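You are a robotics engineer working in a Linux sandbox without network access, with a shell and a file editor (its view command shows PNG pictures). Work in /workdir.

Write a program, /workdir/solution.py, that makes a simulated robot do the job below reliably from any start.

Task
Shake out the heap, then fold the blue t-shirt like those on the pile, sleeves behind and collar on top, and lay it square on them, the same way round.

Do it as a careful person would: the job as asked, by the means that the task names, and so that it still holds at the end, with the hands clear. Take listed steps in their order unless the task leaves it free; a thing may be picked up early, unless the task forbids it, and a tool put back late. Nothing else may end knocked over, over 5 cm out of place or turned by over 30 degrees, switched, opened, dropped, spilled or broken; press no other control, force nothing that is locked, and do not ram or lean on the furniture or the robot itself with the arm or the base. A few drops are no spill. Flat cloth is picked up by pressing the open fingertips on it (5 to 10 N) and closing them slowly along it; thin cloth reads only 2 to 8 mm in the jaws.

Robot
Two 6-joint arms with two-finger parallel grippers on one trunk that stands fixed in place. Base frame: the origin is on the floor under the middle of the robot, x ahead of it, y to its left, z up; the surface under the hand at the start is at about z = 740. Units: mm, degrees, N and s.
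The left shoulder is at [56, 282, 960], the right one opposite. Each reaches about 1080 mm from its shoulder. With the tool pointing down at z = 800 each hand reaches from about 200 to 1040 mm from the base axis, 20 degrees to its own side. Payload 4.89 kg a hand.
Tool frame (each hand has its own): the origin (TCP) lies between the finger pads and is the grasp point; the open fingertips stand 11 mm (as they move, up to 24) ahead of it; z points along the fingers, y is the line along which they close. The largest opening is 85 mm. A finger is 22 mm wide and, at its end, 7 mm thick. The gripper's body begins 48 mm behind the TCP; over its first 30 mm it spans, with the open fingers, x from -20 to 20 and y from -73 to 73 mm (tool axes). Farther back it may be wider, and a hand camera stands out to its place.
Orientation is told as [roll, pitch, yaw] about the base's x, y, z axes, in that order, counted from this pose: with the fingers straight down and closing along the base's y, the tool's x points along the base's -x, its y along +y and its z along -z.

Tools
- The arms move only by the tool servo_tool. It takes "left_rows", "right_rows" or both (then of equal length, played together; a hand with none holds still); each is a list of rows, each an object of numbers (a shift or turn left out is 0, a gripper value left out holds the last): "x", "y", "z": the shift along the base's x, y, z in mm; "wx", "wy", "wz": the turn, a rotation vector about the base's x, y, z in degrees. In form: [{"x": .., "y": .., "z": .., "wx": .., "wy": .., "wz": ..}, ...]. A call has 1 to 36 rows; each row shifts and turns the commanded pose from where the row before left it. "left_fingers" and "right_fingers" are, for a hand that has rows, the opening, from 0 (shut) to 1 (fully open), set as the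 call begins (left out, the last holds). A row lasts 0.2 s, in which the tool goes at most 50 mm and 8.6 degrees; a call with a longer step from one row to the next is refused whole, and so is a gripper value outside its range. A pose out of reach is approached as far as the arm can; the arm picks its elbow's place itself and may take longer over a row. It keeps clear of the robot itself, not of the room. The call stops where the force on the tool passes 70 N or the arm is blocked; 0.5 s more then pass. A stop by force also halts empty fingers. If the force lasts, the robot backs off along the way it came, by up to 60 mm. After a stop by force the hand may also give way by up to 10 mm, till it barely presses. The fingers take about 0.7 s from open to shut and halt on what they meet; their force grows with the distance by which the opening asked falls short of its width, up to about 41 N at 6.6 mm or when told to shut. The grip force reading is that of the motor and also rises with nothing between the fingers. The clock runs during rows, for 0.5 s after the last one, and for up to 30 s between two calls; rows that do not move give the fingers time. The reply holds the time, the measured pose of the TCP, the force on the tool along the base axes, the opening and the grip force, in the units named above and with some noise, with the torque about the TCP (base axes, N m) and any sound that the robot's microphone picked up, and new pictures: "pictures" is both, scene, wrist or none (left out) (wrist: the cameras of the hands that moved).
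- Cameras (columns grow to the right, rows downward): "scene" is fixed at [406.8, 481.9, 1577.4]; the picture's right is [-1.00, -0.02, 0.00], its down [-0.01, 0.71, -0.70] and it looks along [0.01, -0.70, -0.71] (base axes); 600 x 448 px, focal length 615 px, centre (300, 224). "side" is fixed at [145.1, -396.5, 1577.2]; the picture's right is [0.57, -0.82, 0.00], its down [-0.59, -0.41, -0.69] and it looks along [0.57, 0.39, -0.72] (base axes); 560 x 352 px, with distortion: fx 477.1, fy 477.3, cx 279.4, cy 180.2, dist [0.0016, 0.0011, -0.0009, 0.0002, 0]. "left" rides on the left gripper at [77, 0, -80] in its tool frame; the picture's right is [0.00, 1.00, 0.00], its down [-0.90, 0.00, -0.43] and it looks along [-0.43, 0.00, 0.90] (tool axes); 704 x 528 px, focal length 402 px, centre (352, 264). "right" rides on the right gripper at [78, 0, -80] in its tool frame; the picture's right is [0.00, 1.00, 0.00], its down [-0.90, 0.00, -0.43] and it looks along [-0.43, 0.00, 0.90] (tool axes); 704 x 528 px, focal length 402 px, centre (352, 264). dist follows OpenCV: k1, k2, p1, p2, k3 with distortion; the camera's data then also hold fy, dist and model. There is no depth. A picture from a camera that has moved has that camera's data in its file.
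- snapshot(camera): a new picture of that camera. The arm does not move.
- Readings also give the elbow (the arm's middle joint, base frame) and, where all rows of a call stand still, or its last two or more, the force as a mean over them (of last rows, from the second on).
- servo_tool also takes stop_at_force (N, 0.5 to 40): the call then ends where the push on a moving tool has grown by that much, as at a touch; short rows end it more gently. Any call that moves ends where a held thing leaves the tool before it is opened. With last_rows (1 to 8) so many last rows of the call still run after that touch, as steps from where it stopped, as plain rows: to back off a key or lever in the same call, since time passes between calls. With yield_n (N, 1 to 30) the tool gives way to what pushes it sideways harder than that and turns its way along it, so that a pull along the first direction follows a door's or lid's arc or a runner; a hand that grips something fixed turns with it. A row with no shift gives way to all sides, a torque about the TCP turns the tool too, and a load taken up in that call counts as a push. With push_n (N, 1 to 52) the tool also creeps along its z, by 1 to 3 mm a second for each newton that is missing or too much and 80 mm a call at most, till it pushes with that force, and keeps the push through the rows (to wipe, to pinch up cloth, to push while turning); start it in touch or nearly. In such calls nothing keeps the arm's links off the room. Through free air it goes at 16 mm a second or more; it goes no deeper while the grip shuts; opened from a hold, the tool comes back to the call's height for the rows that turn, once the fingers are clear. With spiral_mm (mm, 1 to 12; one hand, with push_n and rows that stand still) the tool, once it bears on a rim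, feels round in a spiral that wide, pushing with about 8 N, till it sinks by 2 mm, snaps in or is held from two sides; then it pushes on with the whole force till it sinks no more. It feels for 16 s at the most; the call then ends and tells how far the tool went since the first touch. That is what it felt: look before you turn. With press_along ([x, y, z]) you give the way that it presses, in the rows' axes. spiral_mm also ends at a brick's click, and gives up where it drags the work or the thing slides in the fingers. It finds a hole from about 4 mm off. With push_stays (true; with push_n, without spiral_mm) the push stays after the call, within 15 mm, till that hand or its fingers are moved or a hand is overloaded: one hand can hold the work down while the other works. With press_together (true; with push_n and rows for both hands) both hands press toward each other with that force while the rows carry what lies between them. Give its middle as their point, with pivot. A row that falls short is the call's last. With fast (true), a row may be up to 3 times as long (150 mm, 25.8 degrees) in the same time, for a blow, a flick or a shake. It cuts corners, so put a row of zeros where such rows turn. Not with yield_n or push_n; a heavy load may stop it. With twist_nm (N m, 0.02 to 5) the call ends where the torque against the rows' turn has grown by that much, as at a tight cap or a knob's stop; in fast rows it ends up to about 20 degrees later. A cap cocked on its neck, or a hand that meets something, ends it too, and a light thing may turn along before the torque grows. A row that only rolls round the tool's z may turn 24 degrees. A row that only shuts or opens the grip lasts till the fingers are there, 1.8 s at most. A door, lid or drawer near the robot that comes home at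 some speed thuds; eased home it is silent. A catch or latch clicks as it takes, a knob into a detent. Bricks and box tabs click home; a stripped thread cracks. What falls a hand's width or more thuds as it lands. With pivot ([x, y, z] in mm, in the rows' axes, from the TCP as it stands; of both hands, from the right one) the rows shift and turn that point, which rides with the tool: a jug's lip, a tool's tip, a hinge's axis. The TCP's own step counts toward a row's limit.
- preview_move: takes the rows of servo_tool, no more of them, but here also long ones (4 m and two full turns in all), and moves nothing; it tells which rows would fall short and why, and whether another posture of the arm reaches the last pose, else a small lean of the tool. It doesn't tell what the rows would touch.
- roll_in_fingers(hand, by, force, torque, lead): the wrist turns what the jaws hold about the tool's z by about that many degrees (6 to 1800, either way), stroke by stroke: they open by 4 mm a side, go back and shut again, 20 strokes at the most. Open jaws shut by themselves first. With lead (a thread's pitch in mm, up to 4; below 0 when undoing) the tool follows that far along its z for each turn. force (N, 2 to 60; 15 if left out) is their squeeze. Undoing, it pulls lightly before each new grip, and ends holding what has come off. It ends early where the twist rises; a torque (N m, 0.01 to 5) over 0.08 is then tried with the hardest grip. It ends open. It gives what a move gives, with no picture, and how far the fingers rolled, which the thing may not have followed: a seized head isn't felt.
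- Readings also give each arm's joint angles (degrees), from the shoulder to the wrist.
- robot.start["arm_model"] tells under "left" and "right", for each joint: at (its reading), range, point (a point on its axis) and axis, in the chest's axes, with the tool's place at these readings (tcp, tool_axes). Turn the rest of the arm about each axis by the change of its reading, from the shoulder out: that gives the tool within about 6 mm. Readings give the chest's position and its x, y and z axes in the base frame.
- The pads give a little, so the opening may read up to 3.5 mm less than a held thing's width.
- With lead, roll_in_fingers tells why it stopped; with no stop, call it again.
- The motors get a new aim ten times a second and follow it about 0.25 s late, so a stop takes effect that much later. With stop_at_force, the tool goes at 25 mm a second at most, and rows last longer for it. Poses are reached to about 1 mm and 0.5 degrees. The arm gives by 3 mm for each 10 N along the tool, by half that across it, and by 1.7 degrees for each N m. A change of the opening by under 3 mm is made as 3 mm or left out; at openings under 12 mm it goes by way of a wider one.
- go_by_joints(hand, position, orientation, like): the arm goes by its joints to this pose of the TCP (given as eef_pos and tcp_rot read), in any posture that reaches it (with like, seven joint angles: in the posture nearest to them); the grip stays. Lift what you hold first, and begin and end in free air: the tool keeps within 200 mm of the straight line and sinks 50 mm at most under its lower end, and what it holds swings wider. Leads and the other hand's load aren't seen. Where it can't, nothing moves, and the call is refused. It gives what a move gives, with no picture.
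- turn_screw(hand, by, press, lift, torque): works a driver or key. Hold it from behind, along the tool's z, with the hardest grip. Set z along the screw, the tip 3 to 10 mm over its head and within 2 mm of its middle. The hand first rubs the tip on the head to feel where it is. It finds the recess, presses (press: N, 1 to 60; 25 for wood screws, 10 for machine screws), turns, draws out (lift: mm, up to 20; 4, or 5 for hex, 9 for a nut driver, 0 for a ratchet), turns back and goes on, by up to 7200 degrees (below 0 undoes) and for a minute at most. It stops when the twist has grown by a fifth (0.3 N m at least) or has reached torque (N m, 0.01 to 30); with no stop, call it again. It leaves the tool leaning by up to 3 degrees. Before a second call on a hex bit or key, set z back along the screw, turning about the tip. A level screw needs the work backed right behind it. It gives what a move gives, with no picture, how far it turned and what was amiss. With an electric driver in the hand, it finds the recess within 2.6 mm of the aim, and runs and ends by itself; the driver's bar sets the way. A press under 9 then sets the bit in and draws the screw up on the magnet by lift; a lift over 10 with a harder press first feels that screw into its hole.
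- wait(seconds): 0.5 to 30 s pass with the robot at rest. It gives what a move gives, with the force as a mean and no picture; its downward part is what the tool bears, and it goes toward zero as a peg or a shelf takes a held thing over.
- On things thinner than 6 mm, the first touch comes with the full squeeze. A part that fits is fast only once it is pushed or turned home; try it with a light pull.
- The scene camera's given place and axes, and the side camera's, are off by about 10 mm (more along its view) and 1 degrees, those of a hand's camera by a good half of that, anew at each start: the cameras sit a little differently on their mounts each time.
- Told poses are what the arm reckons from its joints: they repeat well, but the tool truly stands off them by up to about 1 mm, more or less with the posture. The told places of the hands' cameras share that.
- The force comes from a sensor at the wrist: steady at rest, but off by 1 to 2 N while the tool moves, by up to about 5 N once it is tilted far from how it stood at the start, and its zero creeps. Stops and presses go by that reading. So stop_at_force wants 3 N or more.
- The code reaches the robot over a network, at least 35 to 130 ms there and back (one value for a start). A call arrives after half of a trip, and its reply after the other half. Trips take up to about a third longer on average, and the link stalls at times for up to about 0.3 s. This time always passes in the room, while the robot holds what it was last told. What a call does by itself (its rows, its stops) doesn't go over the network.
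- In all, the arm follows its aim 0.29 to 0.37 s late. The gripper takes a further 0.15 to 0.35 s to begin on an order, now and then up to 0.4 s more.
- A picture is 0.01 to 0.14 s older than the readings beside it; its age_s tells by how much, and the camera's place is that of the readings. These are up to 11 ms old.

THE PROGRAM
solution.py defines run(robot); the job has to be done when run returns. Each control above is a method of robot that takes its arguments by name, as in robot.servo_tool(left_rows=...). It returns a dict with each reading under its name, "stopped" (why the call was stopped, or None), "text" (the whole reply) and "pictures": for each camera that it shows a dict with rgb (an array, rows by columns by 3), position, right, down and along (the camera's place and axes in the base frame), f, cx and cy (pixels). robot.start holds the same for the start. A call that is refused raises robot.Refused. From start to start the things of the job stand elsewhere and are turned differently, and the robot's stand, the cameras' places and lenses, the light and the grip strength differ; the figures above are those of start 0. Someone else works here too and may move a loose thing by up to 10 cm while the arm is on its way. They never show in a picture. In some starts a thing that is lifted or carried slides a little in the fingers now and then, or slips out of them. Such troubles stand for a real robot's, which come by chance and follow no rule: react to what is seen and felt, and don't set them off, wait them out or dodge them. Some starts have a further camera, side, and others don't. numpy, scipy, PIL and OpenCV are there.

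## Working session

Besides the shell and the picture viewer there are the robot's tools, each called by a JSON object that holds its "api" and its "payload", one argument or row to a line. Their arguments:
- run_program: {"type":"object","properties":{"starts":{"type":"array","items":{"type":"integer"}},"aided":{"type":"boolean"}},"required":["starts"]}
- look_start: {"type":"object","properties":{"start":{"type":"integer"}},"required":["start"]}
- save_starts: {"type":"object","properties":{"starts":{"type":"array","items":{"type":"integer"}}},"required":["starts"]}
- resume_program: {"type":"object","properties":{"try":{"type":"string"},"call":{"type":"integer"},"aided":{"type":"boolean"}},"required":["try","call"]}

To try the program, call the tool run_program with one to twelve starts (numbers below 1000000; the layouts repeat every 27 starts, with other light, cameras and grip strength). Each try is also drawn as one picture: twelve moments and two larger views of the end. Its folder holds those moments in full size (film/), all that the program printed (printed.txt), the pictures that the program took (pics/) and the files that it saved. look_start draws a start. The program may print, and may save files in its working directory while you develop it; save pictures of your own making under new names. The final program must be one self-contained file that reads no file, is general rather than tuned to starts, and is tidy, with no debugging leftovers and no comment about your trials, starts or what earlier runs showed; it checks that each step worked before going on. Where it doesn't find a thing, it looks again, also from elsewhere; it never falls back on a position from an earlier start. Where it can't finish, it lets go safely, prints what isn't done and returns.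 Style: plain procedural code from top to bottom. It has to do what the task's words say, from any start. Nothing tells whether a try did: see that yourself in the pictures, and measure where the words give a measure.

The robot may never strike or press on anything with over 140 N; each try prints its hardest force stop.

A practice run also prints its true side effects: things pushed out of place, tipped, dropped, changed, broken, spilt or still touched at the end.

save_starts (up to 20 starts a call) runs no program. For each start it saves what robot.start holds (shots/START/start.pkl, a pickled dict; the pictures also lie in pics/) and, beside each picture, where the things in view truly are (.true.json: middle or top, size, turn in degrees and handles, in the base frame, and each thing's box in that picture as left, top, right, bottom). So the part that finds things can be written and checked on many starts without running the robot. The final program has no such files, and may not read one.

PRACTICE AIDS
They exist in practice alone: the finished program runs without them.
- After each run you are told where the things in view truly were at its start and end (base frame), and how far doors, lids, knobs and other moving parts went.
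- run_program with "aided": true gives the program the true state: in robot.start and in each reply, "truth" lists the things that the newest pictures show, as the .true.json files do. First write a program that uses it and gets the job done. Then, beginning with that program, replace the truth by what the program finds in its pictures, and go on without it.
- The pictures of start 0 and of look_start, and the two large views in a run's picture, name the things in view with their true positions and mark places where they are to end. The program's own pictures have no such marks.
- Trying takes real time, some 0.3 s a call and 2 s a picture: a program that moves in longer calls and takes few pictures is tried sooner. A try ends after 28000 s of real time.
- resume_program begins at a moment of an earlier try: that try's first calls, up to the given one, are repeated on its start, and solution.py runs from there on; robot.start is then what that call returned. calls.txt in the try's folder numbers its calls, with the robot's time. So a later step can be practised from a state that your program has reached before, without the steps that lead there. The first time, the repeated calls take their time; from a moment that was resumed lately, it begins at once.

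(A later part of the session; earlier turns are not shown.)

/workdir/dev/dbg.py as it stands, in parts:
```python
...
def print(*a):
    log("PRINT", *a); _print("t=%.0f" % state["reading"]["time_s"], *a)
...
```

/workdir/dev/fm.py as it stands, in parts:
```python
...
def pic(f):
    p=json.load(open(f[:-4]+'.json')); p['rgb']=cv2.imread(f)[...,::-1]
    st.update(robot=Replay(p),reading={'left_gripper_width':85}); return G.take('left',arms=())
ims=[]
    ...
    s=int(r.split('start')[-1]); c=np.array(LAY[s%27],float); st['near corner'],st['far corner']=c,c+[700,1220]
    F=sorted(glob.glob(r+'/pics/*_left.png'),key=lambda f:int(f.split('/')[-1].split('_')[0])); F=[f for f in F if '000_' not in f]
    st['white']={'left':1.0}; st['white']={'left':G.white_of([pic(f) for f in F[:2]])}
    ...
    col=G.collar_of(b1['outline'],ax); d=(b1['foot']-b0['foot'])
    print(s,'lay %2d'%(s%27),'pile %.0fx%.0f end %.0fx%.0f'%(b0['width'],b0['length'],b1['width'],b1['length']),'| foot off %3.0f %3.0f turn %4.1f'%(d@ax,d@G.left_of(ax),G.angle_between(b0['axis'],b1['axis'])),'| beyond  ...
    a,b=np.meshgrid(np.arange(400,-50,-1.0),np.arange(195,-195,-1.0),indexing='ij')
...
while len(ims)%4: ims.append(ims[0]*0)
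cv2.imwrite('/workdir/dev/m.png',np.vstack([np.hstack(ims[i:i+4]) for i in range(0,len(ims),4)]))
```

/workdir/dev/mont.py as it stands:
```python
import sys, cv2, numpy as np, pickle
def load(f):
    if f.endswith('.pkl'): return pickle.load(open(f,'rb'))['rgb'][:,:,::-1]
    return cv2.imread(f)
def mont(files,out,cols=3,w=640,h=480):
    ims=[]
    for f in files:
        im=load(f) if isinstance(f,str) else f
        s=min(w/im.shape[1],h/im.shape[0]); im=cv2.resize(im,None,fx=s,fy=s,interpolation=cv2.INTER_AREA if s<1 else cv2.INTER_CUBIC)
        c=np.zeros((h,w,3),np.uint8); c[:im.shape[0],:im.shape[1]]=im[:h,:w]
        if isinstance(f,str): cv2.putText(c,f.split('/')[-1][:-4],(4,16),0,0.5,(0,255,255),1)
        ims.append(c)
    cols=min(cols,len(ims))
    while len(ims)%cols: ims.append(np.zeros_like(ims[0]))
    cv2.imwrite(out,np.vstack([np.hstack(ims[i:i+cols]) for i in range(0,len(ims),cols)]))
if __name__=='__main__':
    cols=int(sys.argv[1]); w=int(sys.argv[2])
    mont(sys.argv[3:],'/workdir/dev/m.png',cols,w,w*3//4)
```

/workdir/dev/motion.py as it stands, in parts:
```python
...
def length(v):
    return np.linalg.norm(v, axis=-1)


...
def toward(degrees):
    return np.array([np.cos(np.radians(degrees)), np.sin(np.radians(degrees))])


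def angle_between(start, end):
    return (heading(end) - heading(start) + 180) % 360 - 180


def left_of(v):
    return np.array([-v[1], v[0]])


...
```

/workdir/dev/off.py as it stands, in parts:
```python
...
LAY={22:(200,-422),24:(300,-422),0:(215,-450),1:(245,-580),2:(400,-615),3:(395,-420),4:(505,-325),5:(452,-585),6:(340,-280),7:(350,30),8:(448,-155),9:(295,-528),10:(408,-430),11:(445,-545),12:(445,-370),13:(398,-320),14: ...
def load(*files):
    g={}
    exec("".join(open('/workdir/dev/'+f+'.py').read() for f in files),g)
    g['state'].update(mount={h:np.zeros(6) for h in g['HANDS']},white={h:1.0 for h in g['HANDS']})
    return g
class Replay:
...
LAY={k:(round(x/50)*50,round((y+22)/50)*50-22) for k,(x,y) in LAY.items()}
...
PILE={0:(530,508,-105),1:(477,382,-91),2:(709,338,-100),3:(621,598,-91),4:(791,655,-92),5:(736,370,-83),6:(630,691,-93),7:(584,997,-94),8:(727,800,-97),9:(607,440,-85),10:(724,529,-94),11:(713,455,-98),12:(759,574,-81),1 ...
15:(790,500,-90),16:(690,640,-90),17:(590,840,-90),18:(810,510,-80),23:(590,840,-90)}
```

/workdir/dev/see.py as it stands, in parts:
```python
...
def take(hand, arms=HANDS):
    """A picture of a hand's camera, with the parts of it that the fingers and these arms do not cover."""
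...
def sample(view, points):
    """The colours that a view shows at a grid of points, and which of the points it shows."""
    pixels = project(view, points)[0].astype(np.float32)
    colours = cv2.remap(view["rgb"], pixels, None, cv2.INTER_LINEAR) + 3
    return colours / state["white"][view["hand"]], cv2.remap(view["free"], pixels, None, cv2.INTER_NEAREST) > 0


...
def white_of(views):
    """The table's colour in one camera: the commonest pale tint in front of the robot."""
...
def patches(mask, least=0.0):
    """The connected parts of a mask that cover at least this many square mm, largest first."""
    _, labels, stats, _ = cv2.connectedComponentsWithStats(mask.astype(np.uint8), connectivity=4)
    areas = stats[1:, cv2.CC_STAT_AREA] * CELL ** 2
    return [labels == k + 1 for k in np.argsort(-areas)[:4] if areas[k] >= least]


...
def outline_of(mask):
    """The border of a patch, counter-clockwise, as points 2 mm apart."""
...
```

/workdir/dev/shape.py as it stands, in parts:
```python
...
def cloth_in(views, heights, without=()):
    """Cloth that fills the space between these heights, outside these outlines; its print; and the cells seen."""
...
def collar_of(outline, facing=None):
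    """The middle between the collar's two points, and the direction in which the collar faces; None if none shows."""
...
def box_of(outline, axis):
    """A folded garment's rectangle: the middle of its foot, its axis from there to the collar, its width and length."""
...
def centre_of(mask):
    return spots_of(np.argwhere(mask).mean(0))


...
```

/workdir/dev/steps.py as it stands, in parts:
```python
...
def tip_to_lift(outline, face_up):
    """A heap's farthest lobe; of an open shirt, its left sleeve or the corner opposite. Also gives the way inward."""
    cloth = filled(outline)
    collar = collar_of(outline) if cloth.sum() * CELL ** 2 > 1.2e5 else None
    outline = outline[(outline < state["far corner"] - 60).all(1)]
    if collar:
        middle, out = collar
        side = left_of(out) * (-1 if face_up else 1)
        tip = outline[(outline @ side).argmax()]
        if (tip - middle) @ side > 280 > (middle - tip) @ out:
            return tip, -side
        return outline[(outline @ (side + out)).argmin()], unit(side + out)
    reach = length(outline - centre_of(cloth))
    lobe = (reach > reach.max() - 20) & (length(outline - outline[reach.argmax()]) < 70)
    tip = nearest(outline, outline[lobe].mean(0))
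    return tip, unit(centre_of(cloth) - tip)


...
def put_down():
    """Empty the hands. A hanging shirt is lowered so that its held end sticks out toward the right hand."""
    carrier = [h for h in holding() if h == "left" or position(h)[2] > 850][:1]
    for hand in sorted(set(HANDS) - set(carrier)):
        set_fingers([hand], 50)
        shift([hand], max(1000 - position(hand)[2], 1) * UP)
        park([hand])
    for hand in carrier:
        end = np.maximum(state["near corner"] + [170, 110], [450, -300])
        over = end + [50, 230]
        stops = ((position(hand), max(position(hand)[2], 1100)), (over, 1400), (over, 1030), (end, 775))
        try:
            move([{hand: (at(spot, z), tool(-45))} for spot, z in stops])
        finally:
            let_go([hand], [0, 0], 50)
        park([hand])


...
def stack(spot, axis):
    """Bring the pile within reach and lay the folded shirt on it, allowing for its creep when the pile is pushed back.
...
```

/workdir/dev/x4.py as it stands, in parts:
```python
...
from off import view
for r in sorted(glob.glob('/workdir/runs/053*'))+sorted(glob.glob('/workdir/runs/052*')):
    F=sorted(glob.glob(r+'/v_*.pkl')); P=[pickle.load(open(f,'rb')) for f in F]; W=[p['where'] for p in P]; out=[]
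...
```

{"api": "run_program", "payload": {
  "starts": [1026,1030,1033,1034,1038,1042,1043,1044,1048,1049,1052,1060]
}}

```text
start 1026: the program ran to its end; ended at 363 s after 167 calls; force stops 0; side effects: none; picture: runs/054_start1026/film.png
truly, at the start (base frame, mm): blue t-shirt middle [502.0, -75.0, 784.0], its own corners (two of the hem, then the upper outer ends) [[410.0, -94.0, 744.0], [510.0, -54.0, 742.0], [437.0, -212.0, 752.0], [427.0, -23.0, 741.0]], the middle of its top edge [616.0, -94.0, 744.0], 12% lying open; folded blue t-shirt middle [530.0, 508.0, 769.0], turned -105.0 degrees
truly, at the end (base frame, mm): blue t-shirt middle [513.0, 504.0, 792.0], its own corners (two of the hem, then the upper outer ends) [[661.0, 526.0, 796.0], [631.0, 401.0, 790.0], [591.0, 524.0, 801.0], [566.0, 438.0, 800.0]], the middle of its top edge [684.0, 465.0, 781.0], 27% lying open

start 1030: the program ran to its end; ended at 360 s after 160 calls; force stops 0; side effects: none; picture: runs/054_start1030/film.png
truly, at the start (base frame, mm): blue t-shirt middle [790.0, 67.0, 784.0], its own corners (two of the hem, then the upper outer ends) [[695.0, 62.0, 745.0], [801.0, 86.0, 742.0], [704.0, -58.0, 752.0], [724.0, 130.0, 741.0]], the middle of its top edge [899.0, 30.0, 744.0], 12% lying open
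truly, at the end (base frame, mm): blue t-shirt middle [776.0, 663.0, 794.0], its own corners (two of the hem, then the upper outer ends) [[914.0, 723.0, 793.0], [914.0, 553.0, 782.0], [852.0, 714.0, 790.0], [823.0, 598.0, 805.0]], the middle of its top edge [948.0, 664.0, 781.0], 26% lying open

start 1033: the program ran to its end; ended at 328 s after 159 calls; force stops 0; side effects: none; picture: runs/054_start1033/film.png
truly, at the start (base frame, mm): blue t-shirt middle [561.0, 463.0, 784.0], its own corners (two of the hem, then the upper outer ends) [[468.0, 480.0, 744.0], [576.0, 479.0, 742.0], [449.0, 360.0, 752.0], [511.0, 539.0, 741.0]], the middle of its top edge [659.0, 402.0, 744.0], 12% lying open
truly, at the end (base frame, mm): blue t-shirt middle [581.0, 1003.0, 794.0], its own corners (two of the hem, then the upper outer ends) [[741.0, 1084.0, 781.0], [696.0, 918.0, 798.0], [684.0, 1028.0, 790.0], [637.0, 953.0, 810.0]], the middle of its top edge [752.0, 1017.0, 781.0], 27% lying open

start 1034: the program ran to its end; ended at 327 s after 160 calls; force stops 0; side effects: none; picture: runs/054_start1034/film.png
truly, at the start (base frame, mm): blue t-shirt middle [676.0, 295.0, 784.0], its own corners (two of the hem, then the upper outer ends) [[582.0, 300.0, 744.0], [689.0, 312.0, 742.0], [578.0, 179.0, 752.0], [616.0, 364.0, 741.0]], the middle of its top edge [781.0, 247.0, 744.0], 12% lying open
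truly, at the end (base frame, mm): blue t-shirt middle [718.0, 804.0, 793.0], its own corners (two of the hem, then the upper outer ends) [[891.0, 862.0, 785.0], [852.0, 718.0, 786.0], [805.0, 790.0, 785.0], [782.0, 756.0, 806.0]], the middle of its top edge [888.0, 787.0, 781.0], 27% lying open

start 1038: the program ran to its end; ended at 363 s after 174 calls; force stops 0; side effects: none; picture: runs/054_start1038/film.png
truly, at the start (base frame, mm): blue t-shirt middle [760.0, 19.0, 784.0], its own corners (two of the hem, then the upper outer ends) [[669.0, 44.0, 745.0], [777.0, 33.0, 742.0], [640.0, -73.0, 752.0], [717.0, 99.0, 741.0]], the middle of its top edge [853.0, -50.0, 744.0], 12% lying open
truly, at the end (base frame, mm): blue t-shirt middle [732.0, 575.0, 791.0], its own corners (two of the hem, then the upper outer ends) [[883.0, 633.0, 783.0], [868.0, 520.0, 796.0], [793.0, 630.0, 789.0], [809.0, 529.0, 804.0]], the middle of its top edge [903.0, 622.0, 781.0], 27% lying open
Trying again: a pinch caught too little cloth

start 1042: the program ran to its end; ended at 337 s after 160 calls; force stops 0; side effects: none; picture: runs/054_start1042/film.png
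truly, at the start (base frame, mm): blue t-shirt middle [708.0, 92.0, 784.0], its own corners (two of the hem, then the upper outer ends) [[618.0, 65.0, 745.0], [715.0, 113.0, 742.0], [656.0, -50.0, 752.0], [629.0, 137.0, 741.0]], the middle of its top edge [823.0, 83.0, 744.0], 12% lying open; folded blue t-shirt middle [613.0, 665.0, 769.0], turned -92.0 degrees; folded blue t-shirt middle [629.0, 666.0, 749.0], turned -95.0 degrees
truly, at the end (base frame, mm): blue t-shirt middle [604.0, 664.0, 793.0], its own corners (two of the hem, then the upper outer ends) [[749.0, 693.0, 798.0], [734.0, 574.0, 785.0], [677.0, 703.0, 789.0], [682.0, 617.0, 803.0]], the middle of its top edge [785.0, 655.0, 781.0], 27% lying open

start 1043: the program ran to its end; ended at 328 s after 160 calls; force stops 0; side effects: none; picture: runs/054_start1043/film.png
truly, at the start (base frame, mm): blue t-shirt middle [478.0, 287.0, 784.0], its own corners (two of the hem, then the upper outer ends) [[392.0, 247.0, 745.0], [481.0, 308.0, 742.0], [445.0, 138.0, 752.0], [392.0, 320.0, 741.0]], the middle of its top edge [593.0, 294.0, 744.0], 12% lying open; folded blue t-shirt middle [636.0, 834.0, 769.0], turned -81.0 degrees; folded blue t-shirt middle [650.0, 849.0, 749.0], turned -83.0 degrees
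truly, at the end (base frame, mm): blue t-shirt middle [619.0, 831.0, 793.0], its own corners (two of the hem, then the upper outer ends) [[777.0, 979.0, 787.0], [771.0, 790.0, 792.0], [664.0, 884.0, 784.0], [691.0, 787.0, 802.0]], the middle of its top edge [787.0, 859.0, 781.0], 27% lying open

start 1044: the program ran to its end; ended at 339 s after 160 calls; force stops 0; side effects: none; picture: runs/054_start1044/film.png
truly, at the start (base frame, mm): blue t-shirt middle [769.0, -55.0, 784.0], its own corners (two of the hem, then the upper outer ends) [[677.0, -31.0, 745.0], [786.0, -40.0, 742.0], [649.0, -148.0, 752.0], [725.0, 25.0, 741.0]], the middle of its top edge [862.0, -123.0, 744.0], 12% lying open
truly, at the end (base frame, mm): blue t-shirt middle [777.0, 501.0, 793.0], its own corners (two of the hem, then the upper outer ends) [[921.0, 536.0, 798.0], [898.0, 429.0, 783.0], [836.0, 559.0, 788.0], [840.0, 427.0, 811.0]], the middle of its top edge [951.0, 479.0, 781.0], 26% lying open

start 1048: the program ran to its end; ended at 372 s after 178 calls; force stops 0; side effects: none; picture: runs/054_start1048/film.png
truly, at the start (base frame, mm): blue t-shirt middle [511.0, -23.0, 784.0], its own corners (two of the hem, then the upper outer ends) [[418.0, -5.0, 744.0], [527.0, -8.0, 742.0], [399.0, -125.0, 752.0], [462.0, 54.0, 741.0]], the middle of its top edge [609.0, -84.0, 744.0], 12% lying open
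truly, at the end (base frame, mm): blue t-shirt middle [399.0, 541.0, 792.0], its own corners (two of the hem, then the upper outer ends) [[543.0, 601.0, 781.0], [532.0, 485.0, 791.0], [454.0, 607.0, 788.0], [464.0, 468.0, 794.0]], the middle of its top edge [580.0, 538.0, 781.0], 27% lying open
Trying again: a pinch caught too little cloth

start 1049: the program ran to its end; ended at 342 s after 160 calls; force stops 0; side effects: none; picture: runs/054_start1049/film.png
truly, at the start (base frame, mm): blue t-shirt middle [506.0, 338.0, 784.0], its own corners (two of the hem, then the upper outer ends) [[414.0, 316.0, 745.0], [514.0, 359.0, 742.0], [444.0, 200.0, 752.0], [429.0, 388.0, 741.0]], the middle of its top edge [620.0, 322.0, 744.0], 12% lying open
truly, at the end (base frame, mm): blue t-shirt middle [582.0, 819.0, 792.0], its own corners (two of the hem, then the upper outer ends) [[749.0, 962.0, 777.0], [720.0, 790.0, 797.0], [645.0, 866.0, 794.0], [639.0, 764.0, 814.0]], the middle of its top edge [758.0, 823.0, 781.0], 28% lying open

start 1052: the program ran to its end; ended at 333 s after 161 calls; force stops 0; side effects: none; picture: runs/054_start1052/film.png
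truly, at the start (base frame, mm): blue t-shirt middle [566.0, 408.0, 784.0], its own corners (two of the hem, then the upper outer ends) [[472.0, 406.0, 744.0], [578.0, 426.0, 742.0], [477.0, 286.0, 752.0], [502.0, 473.0, 741.0]], the middle of its top edge [675.0, 368.0, 744.0], 12% lying open
truly, at the end (base frame, mm): blue t-shirt middle [560.0, 955.0, 793.0], its own corners (two of the hem, then the upper outer ends) [[717.0, 1052.0, 784.0], [698.0, 910.0, 783.0], [635.0, 984.0, 784.0], [640.0, 902.0, 801.0]], the middle of its top edge [739.0, 959.0, 781.0], 26% lying open

start 1060: the program ran to its end; ended at 331 s after 160 calls; force stops 0; side effects: none; picture: runs/054_start1060/film.png
truly, at the start (base frame, mm): blue t-shirt middle [561.0, 463.0, 784.0], its own corners (two of the hem, then the upper outer ends) [[468.0, 480.0, 744.0], [576.0, 479.0, 742.0], [449.0, 360.0, 752.0], [511.0, 539.0, 741.0]], the middle of its top edge [659.0, 402.0, 744.0], 12% lying open
truly, at the end (base frame, mm): blue t-shirt middle [582.0, 996.0, 794.0], its own corners (two of the hem, then the upper outer ends) [[724.0, 1105.0, 799.0], [699.0, 903.0, 789.0], [691.0, 998.0, 793.0], [667.0, 980.0, 804.0]], the middle of its top edge [760.0, 1006.0, 781.0], 27% lying open
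```

```bash
cd /workdir/dev; python3 fm.py '054*'; cp m.png m054.png; python3 fm.py '049*'; cp m.png m049.png
```

```text
1026 lay  0 pile 268x345 end 262x346 | foot off   1 -15 turn  2.5 | beyond first pile L  3 R  8 N -1 F  5 | sticks out  9 | collar   2
1030 lay  4 pile 267x345 end 266x344 | foot off   4  -1 turn  2.9 | beyond first pile L 18 R -2 N  4 F  6 | sticks out  9 | collar  -6
1033 lay  7 pile 266x343 end 265x345 | foot off   9  -2 turn  3.6 | beyond first pile L 19 R -3 N -5 F 14 | sticks out  9 | collar  16
1034 lay  8 pile 273x353 end 269x353 | foot off   4  -2 turn  2.2 | beyond first pile L 18 R  4 N -2 F  7 | sticks out 13 | collar   0
1038 lay 12 pile 269x350 end 264x354 | foot off -10  -2 turn  2.8 | beyond first pile L 17 R -3 N 14 F -3 | sticks out  9 | collar  14
1042 lay 16 pile 274x355 end 267x361 | foot off   6  -1 turn  0.3 | beyond first pile L  2 R  1 N -5 F 13 | sticks out  5 | collar  -3
1043 lay 17 pile 267x349 end 267x345 | foot off   5  -8 turn  3.7 | beyond first pile L 19 R  1 N  0 F  2 | sticks out 12 | collar ?
1044 lay 18 pile 269x347 end 257x348 | foot off   2  -8 turn  1.7 | beyond first pile L  1 R  1 N -3 F  8 | sticks out  7 | collar -18
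1048 lay 22 pile 269x348 end 265x355 | foot off   2  -7 turn  1.4 | beyond first pile L -1 R  6 N -1 F 10 | sticks out  8 | collar -13
1049 lay 23 pile 266x346 end 268x344 | foot off  -1  -5 turn  2.7 | beyond first pile L 18 R  3 N  3 F -2 | sticks out 10 | collar  -5
1052 lay 26 pile 269x348 end 267x354 | foot off  10  -1 turn  4.1 | beyond first pile L 23 R -7 N-10 F 21 | sticks out  9 | collar  -5
1060 lay  7 pile 269x348 end 271x356 | foot off  10  -6 turn  4.1 | beyond first pile L 16 R  2 N -7 F 22 | sticks out 11 | collar   7
1001 lay  2 pile 267x345 end 268x346 | foot off   5  -4 turn  1.9 | beyond first pile L 19 R  5 N -1 F  9 | sticks out 13 | collar   4
1003 lay  4 pile 271x350 end 265x354 | foot off  -2   2 turn  0.2 | beyond first pile L  4 R  2 N  4 F  2 | sticks out  7 | collar  -4
1005 lay  6 pile 269x347 end 265x354 | foot off   4  -0 turn -0.8 | beyond first pile L -0 R  6 N -3 F 11 | sticks out  6 | collar   2
1006 lay  7 pile 269x349 end 288x347 | foot off  11  -3 turn  1.7 | beyond first pile L 20 R 15 N -7 F 11 | sticks out 12 | collar   4
1007 lay  8 pile 270x351 end 266x346 | foot off  -1  -1 turn  1.0 | beyond first pile L 16 R  4 N  4 F -5 | sticks out 14 | collar   1
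1011 lay 12 pile 270x352 end 282x361 | foot off   3   1 turn -0.7 | beyond first pile L 12 R 12 N -2 F 13 | sticks out  8 | collar ?
1014 lay 15 pile 270x349 end 269x345 | foot off   2  -4 turn  3.1 | beyond first pile L 16 R -0 N  0 F  3 | sticks out  9 | collar -12
1015 lay 16 pile 268x346 end 264x348 | foot off   7  -3 turn  2.0 | beyond first pile L 12 R  1 N -5 F 11 | sticks out 10 | collar   3
1017 lay 18 pile 271x351 end 269x353 | foot off   3  -7 turn  3.6 | beyond first pile L 19 R -1 N -1 F  9 | sticks out  9 | collar -13
1018 lay 19 pile 277x357 end 277x360 | foot off  -1  -1 turn  0.6 | beyond first pile L  6 R  2 N  3 F  3 | sticks out  5 | collar  -1
1020 lay 21 pile 264x343 end 267x341 | foot off   7  -6 turn  3.4 | beyond first pile L 19 R  0 N -6 F  8 | sticks out  8 | collar   1
1021 lay 22 pile 269x349 end 264x355 | foot off  -6 -15 turn  2.6 | beyond first pile L  4 R 10 N  6 F -4 | sticks out 10 | collar -10
```

View /workdir/dev/m054.png

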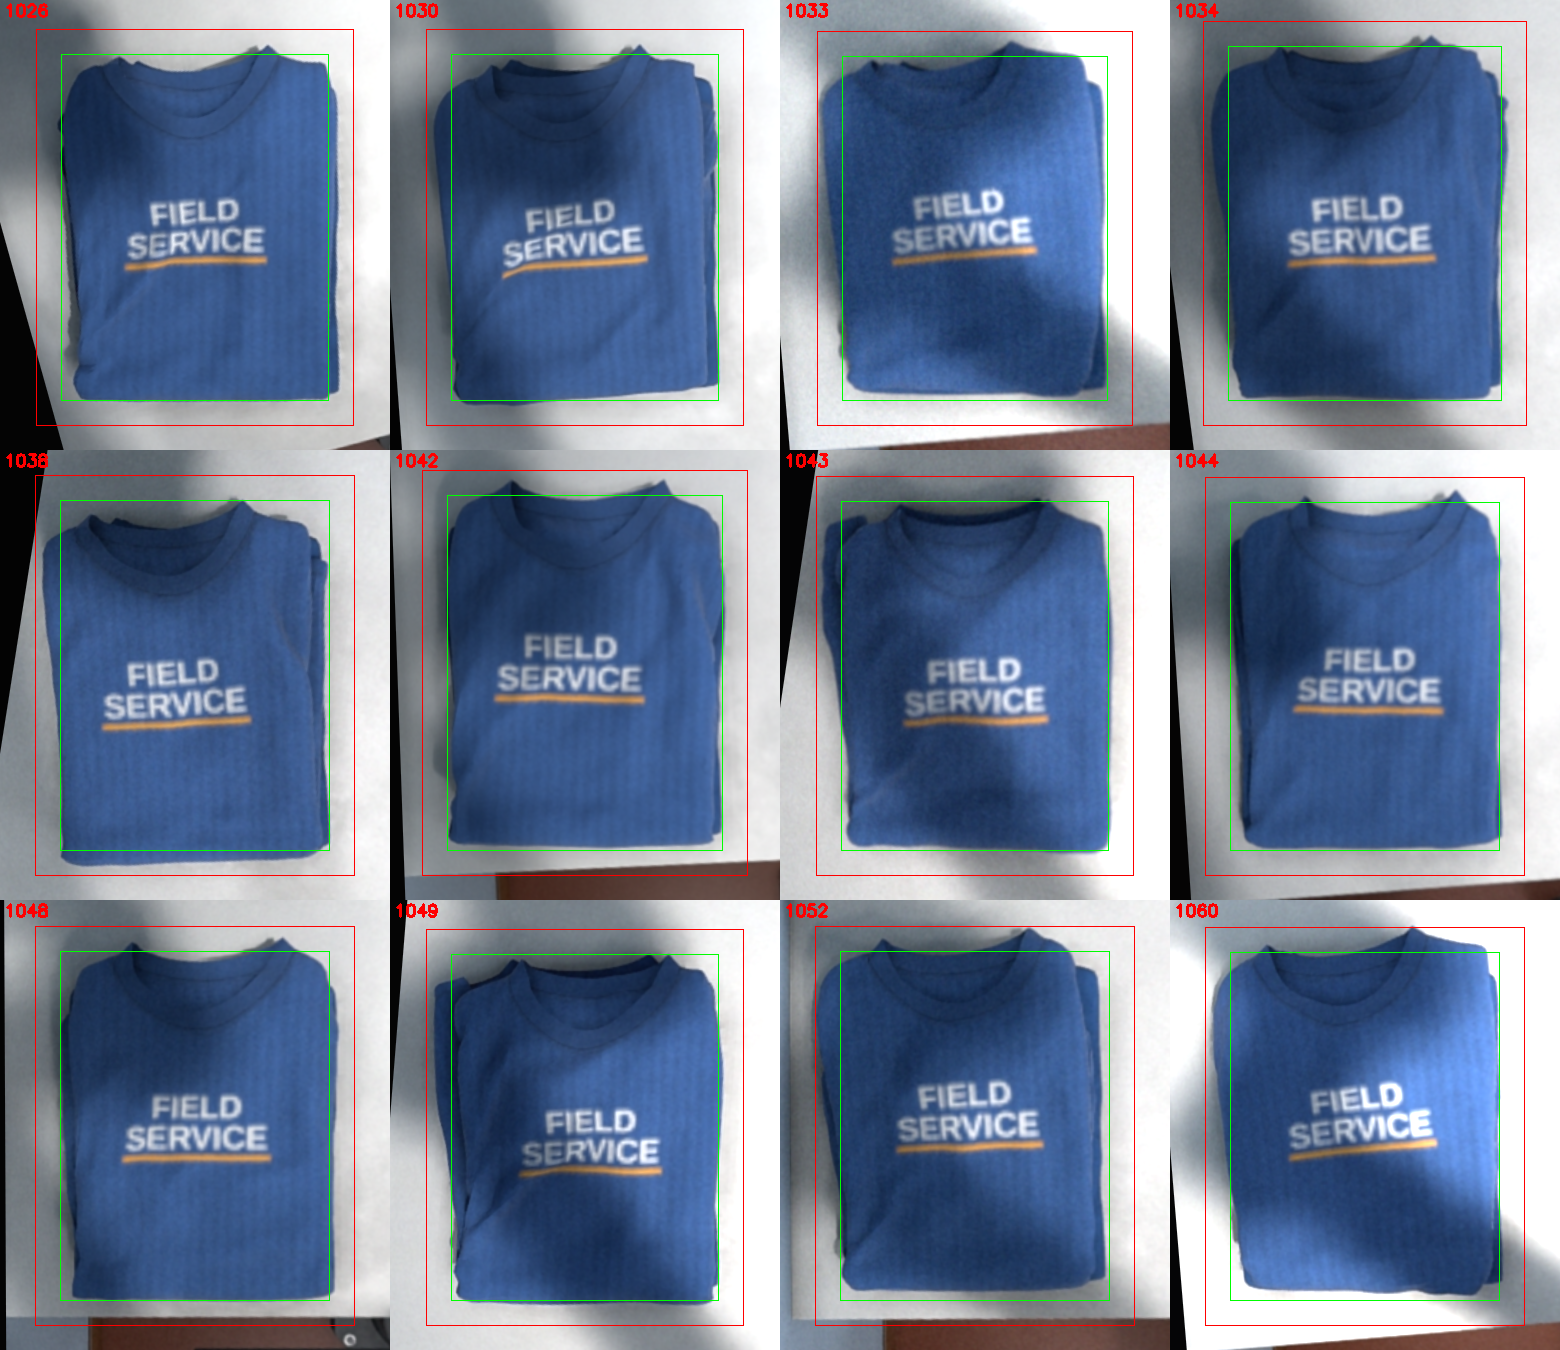

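View /workdir/dev/m049.png

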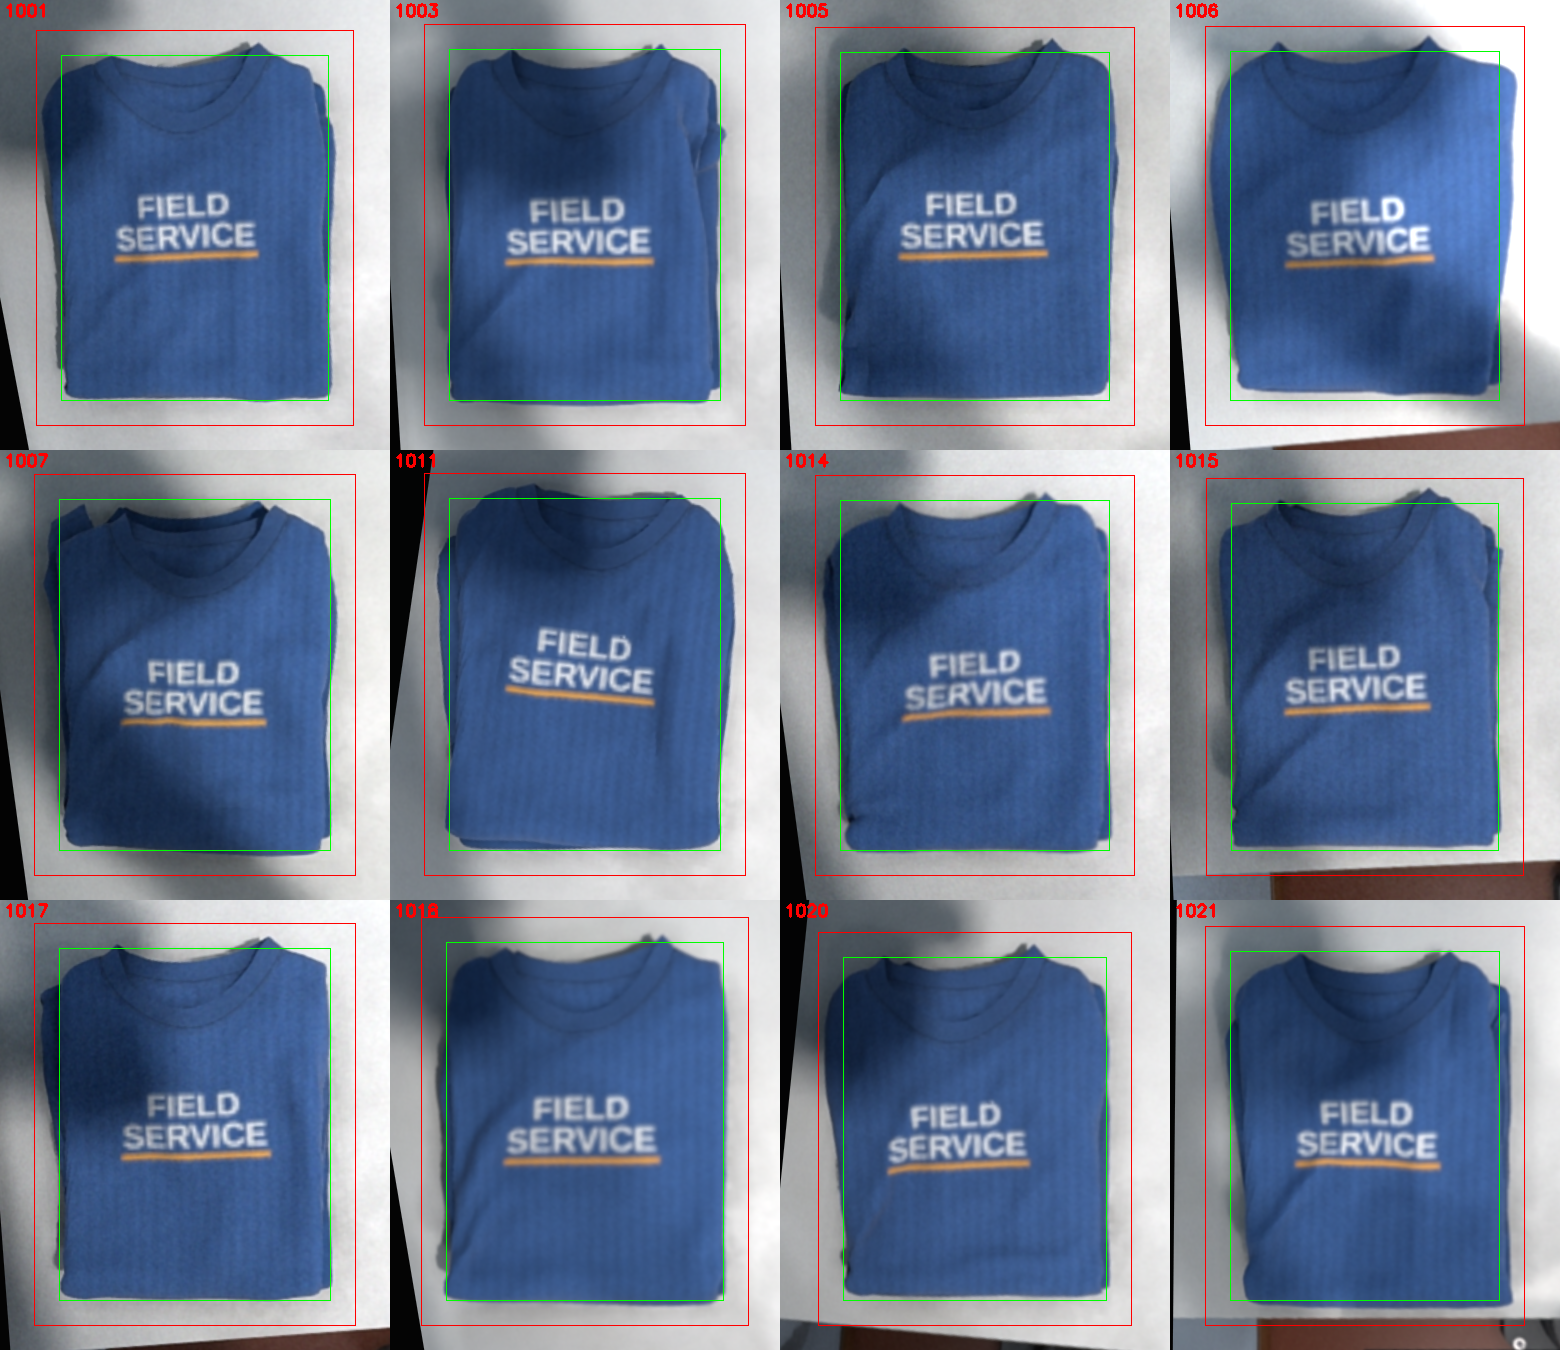

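```bash
cd /workdir/runs; cat 054_start1038/printed.txt; ls 054_start1038/pics | grep png | tr '\n' ' '; echo; ls 054_start1042/pics | grep png | tr '\n' ' '; echo; ls 054_start1048/pics | grep png | tr '\n' ' '; echo; head -c 1500 054_start1038/calls.txt; sed -n 60,100p 054_start1038/calls.txt | cut -c1-220
```

```text
Trying again: a pinch caught too little cloth
000_left.png 000_right.png 000_scene.png 000_side.png 002_left.png 003_right.png 006_left.png 007_right.png 009_left.png 010_right.png 013_left.png 014_right.png 016_left.png 017_right.png 020_left.png 021_right.png 023_left.png 024_right.png 027_left.png 029_right.png 033_right.png 044_left.png 046_left.png 061_right.png 063_right.png 081_left.png 084_left.png 101_left.png 102_right.png 105_left.png 106_right.png 119_left.png 120_right.png 122_left.png 123_right.png 136_left.png 137_right.png 140_left.png 148_left.png 150_left.png 151_right.png 153_left.png 154_right.png 166_left.png 167_right.png 169_left.png 170_right.png 186_left.png 201_left.png 
000_left.png 000_right.png 000_scene.png 000_side.png 002_left.png 003_right.png 006_left.png 007_right.png 009_left.png 010_right.png 013_left.png 014_right.png 016_left.png 017_right.png 020_left.png 021_right.png 023_left.png 024_right.png 027_left.png 029_right.png 033_right.png 044_left.png 046_left.png 061_right.png 063_right.png 081_left.png 084_left.png 101_left.png 102_right.png 105_left.png 106_right.png 119_left.png 120_right.png 122_left.png 123_right.png 136_left.png 137_right.png 140_left.png 148_left.png 150_left.png 151_right.png 153_left.png 154_right.png 171_left.png 185_left.png 
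000_left.png 000_right.png 000_scene.png 000_side.png 002_left.png 003_right.png 006_left.png 007_right.png 009_left.png 010_right.png 013_left.png 014_right.png 016_left.png 017_right.png 020_left.png 021_right.png 023_left.png 024_right.png 027_left.png 029_right.png 033_right.png 044_left.png 046_left.png 061_right.png 063_right.png 081_left.png 084_left.png 095_left.png 097_left.png 114_left.png 115_right.png 118_left.png 119_right.png 132_left.png 133_right.png 135_left.png 136_right.png 149_left.png 150_right.png 152_left.png 160_left.png 162_left.png 163_right.png 165_left.png 166_right.png 183_left.png 197_left.png 205_left.png 
1 3.4 s servo_tool
2 3.6 s snapshot
3 3.8 s snapshot
4 5.4 s servo_tool
5 5.6 s snapshot
6 5.7 s snapshot
7 9.7 s servo_tool
8 9.9 s snapshot
9 10.0 s snapshot
10 12.9 s servo_tool
11 13.1 s snapshot
12 13.2 s snapshot
13 16.7 s servo_tool
14 16.8 s snapshot
15 17.0 s snapshot
16 22.0 s servo_tool
17 22.2 s snapshot
18 22.3 s snapshot
19 25.4 s servo_tool
20 25.6 s snapshot
21 25.8 s snapshot
22 34.8 s servo_tool
23 34.9 s snapshot
24 37.6 s servo_tool
25 37.8 s snapshot
26 40.6 s servo_tool
27 43.5 s servo_tool
28 43.6 s snapshot
29 45.2 s servo_tool
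30 47.8 s servo_tool
31 50.8 s servo_tool
32 52.4 s servo_tool
33 58.7 s servo_tool
34 62.9 s servo_tool
35 66.5 s servo_tool
36 66.6 s snapshot
37 69.0 s servo_tool
38 69.2 s snapshot
39 71.3 s servo_tool
40 73.9 s servo_tool
41 78.9 s servo_tool
42 81.8 s servo_tool
43 82.9 s servo_tool
44 87.5 s servo_tool
45 89.4 s servo_tool
46 90.6 s servo_tool
47 91.8 s servo_tool
48 95.3 s servo_tool
49 95.4 s snapshot
50 98.6 s servo_tool
51 98.7 s snapshot
52 100.2 s servo_tool
53 102.3 s servo_tool
54 104.7 s servo_tool
55 106.3 s servo_tool
56 110.8 s servo_tool
57 113.6 s servo_tool
58 114.6 s servo_tool
59 117.1 s servo_tool
60 123.1 s servo_tool
61 124.9 s servo_tool
62 126.1 s servo_tool
63 127.4 s servo_tool
64 130.8 s servo_tool
65 131.0 s snapshot
66 134.7 s servo_tool
67 134.9 s snapshot
68 136.3 s servo_tool
69 138.5 s servo_tool
70 141.9 s servo_tool
71 143.6 s servo_tool
72 147.6 s servo_tool
73 150.2 s servo_tool
74 151.460 123.1 s servo_tool
61 124.9 s servo_tool
62 126.1 s servo_tool
63 127.4 s servo_tool
64 130.8 s servo_tool
65 131.0 s snapshot
66 134.7 s servo_tool
67 134.9 s snapshot
68 136.3 s servo_tool
69 138.5 s servo_tool
70 141.9 s servo_tool
71 143.6 s servo_tool
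72 147.6 s servo_tool
73 150.2 s servo_tool
74 151.4 s servo_tool
75 153.8 s servo_tool
76 161.7 s servo_tool
77 163.5 s servo_tool
78 165.0 s servo_tool
79 166.4 s servo_tool
80 169.8 s servo_tool
81 169.9 s snapshot
82 170.1 s snapshot
83 173.9 s servo_tool
84 174.1 s snapshot
85 174.2 s snapshot
86 175.9 s servo_tool
87 178.0 s servo_tool
88 180.1 s servo_tool
89 183.3 s servo_tool
90 184.9 s servo_tool
91 189.4 s servo_tool
92 191.2 s servo_tool
93 192.4 s servo_tool
94 193.8 s servo_tool
95 196.6 s servo_tool
96 196.8 s snapshot
97 196.9 s snapshot
98 202.1 s servo_tool
99 202.3 s snapshot
100 202.4 s snapshot
```

```bash
cd /workdir/dev; cat > fl.py <<'E'
"""fl.py RUNS: the lay against the pile as it stood just before (final build)"""
from off import *
g=load('motion','see','shape'); st=g['state']; from types import SimpleNamespace as N; G=N(**g)
def pic(f):
    p=json.load(open(f[:-4]+'.json')); p['rgb']=cv2.imread(f)[...,::-1]
    st.update(robot=Replay(p),reading={'left_gripper_width':85}); return G.take('left',arms=())
ims=[]; T=[]
num=lambda f:int(f.split('/')[-1].split('_')[0])
for r in sys.argv[1:]:
  for r in sorted(glob.glob('/workdir/runs/'+r)):
    s=int(r.split('start')[-1]); c=np.array(LAY[s%27],float); st['near corner'],st['far corner']=c,c+[700,1220]
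    F=sorted(glob.glob(r+'/pics/*_left.png'),key=num); F=[f for f in F if '000_' not in f]
    RN={num(f) for f in glob.glob(r+'/pics/*_right.png')}
    st['white']={'left':1.0}; st['white']={'left':G.white_of([pic(f) for f in F[:2]])}
    last=max(RN); after=[f for f in F if num(f)>last][0]; before=[f for f in F if num(f)<last and num(f)+1 not in RN][-1]
    ax=G.toward(PILE[s%27][2]+90)
    def box(f,top):
        v=pic(f); spot=v['eye'][:2]+[0,0]; P=G.patches(G.cloth_in([v],[top-17,top-2])[0],5e4)
        cen=v['eye']+v['axes']@[0,-0.22,1]*600
        return v,G.box_of(G.outline_of(min(P,key=lambda p:G.length(G.centre_of(p)-cen[:2]))),ax)
    v0,b0=box(before,779); v1,b1=box(after,797)
    def over(o,b):
        al,be=(o-b['foot'])@b['axis'],(o-b['foot'])@G.left_of(b['axis']); return be.max()-b['width']/2,-be.min()-b['width']/2,-al.min(),al.max()-b['length']
    col=G.collar_of(b1['outline'],ax); d=(b1['foot']-b0['foot'])
    print(s,'lay %2d'%(s%27),'at',b0['foot'].round(),'pile %.0fx%.0f end %.0fx%.0f'%(b0['width'],b0['length'],b1['width'],b1['length']),'| foot off %3.0f %3.0f turn %4.1f'%(d@ax,d@G.left_of(ax),G.angle_between(b0['axis'],b1['axis'])),'| beyond L%3.0f R%3.0f N%3.0f F%3.0f'%over(b1['outline'],b0),'| collar',('%3.0f'%((col[0]-b0['foot'])@G.left_of(b0['axis'])) if col else '?'))
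    a,b=np.meshgrid(np.arange(400,-50,-1.0),np.arange(195,-195,-1.0),indexing='ij')
    P=b0['foot']+a[...,None]*b0['axis']+b[...,None]*G.left_of(b0['axis']); im=G.sample(v1,np.dstack([P,np.full(a.shape,795.0)]))[0][...,::-1]
    im=np.ascontiguousarray(np.uint8(np.clip(im*140/np.median(im[150:300,120:270,0]),0,255))); w,l=b0['width']/2,b0['length']
    o=b0['outline']-b0['foot']; cv2.polylines(im,[np.int32(np.stack([195-o@G.left_of(b0['axis']),400-o@b0['axis']],1))],True,(0,255,0),1); cv2.rectangle(im,(int(170-w),int(375-l)),(int(220+w),425),(0,0,255),1)
    cv2.putText(im,str(s),(4,16),0,0.55,(0,0,255),2); ims.append(im)
while len(ims)%4: ims.append(ims[0]*0)
cv2.imwrite('/workdir/dev/m.png',np.vstack([np.hstack(ims[i:i+4]) for i in range(0,len(ims),4)]))
E
python3 fl.py '054*'
```

```text
1026 lay  0 at [490. 188.] pile 267x347 end 261x348 | foot off   4  -1 turn  0.1 | beyond L  7 R  2 N -2 F  6 | collar   5
1030 lay  4 at [532. 184.] pile 267x346 end 261x345 | foot off  -1   1 turn  0.4 | beyond L  9 R  5 N  9 F -1 | collar   4
1033 lay  7 at [366. 524.] pile 264x343 end 262x345 | foot off   4  -4 turn  2.0 | beyond L 15 R -1 N  2 F  8 | collar  28
1034 lay  8 at [481. 358.] pile 271x353 end 267x356 | foot off  -1  -0 turn -0.2 | beyond L 11 R  9 N  5 F  2 | collar   3
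1038 lay 12 at [507. 162.] pile 270x350 end 264x355 | foot off   1   3 turn -0.7 | beyond L  6 R  6 N  1 F  5 | collar  15
1042 lay 16 at [503. 194.] pile 274x356 end 269x361 | foot off  -2   0 turn -1.3 | beyond L -1 R  8 N  3 F  5 | collar  -9
1043 lay 17 at [407. 372.] pile 267x348 end 268x344 | foot off  -1  -6 turn  1.6 | beyond L 12 R  5 N  8 F -6 | collar ?
1044 lay 18 at [564. 122.] pile 269x346 end 265x349 | foot off   4  -1 turn -0.7 | beyond L -1 R  4 N -3 F  5 | collar -21
1048 lay 22 at [480. 170.] pile 268x348 end 265x356 | foot off   2   0 turn  0.3 | beyond L  3 R  2 N -2 F 10 | collar  -9
1049 lay 23 at [423. 377.] pile 266x346 end 268x345 | foot off  -4  -4 turn  0.7 | beyond L 12 R 10 N  7 F -5 | collar -11
1052 lay 26 at [394. 402.] pile 268x349 end 263x356 | foot off   0   0 turn  1.4 | beyond L 11 R -4 N  1 F  8 | collar   6
1060 lay  7 at [366. 521.] pile 269x349 end 266x356 | foot off   3  -3 turn  2.0 | beyond L 15 R  1 N  2 F 12 | collar  20
```

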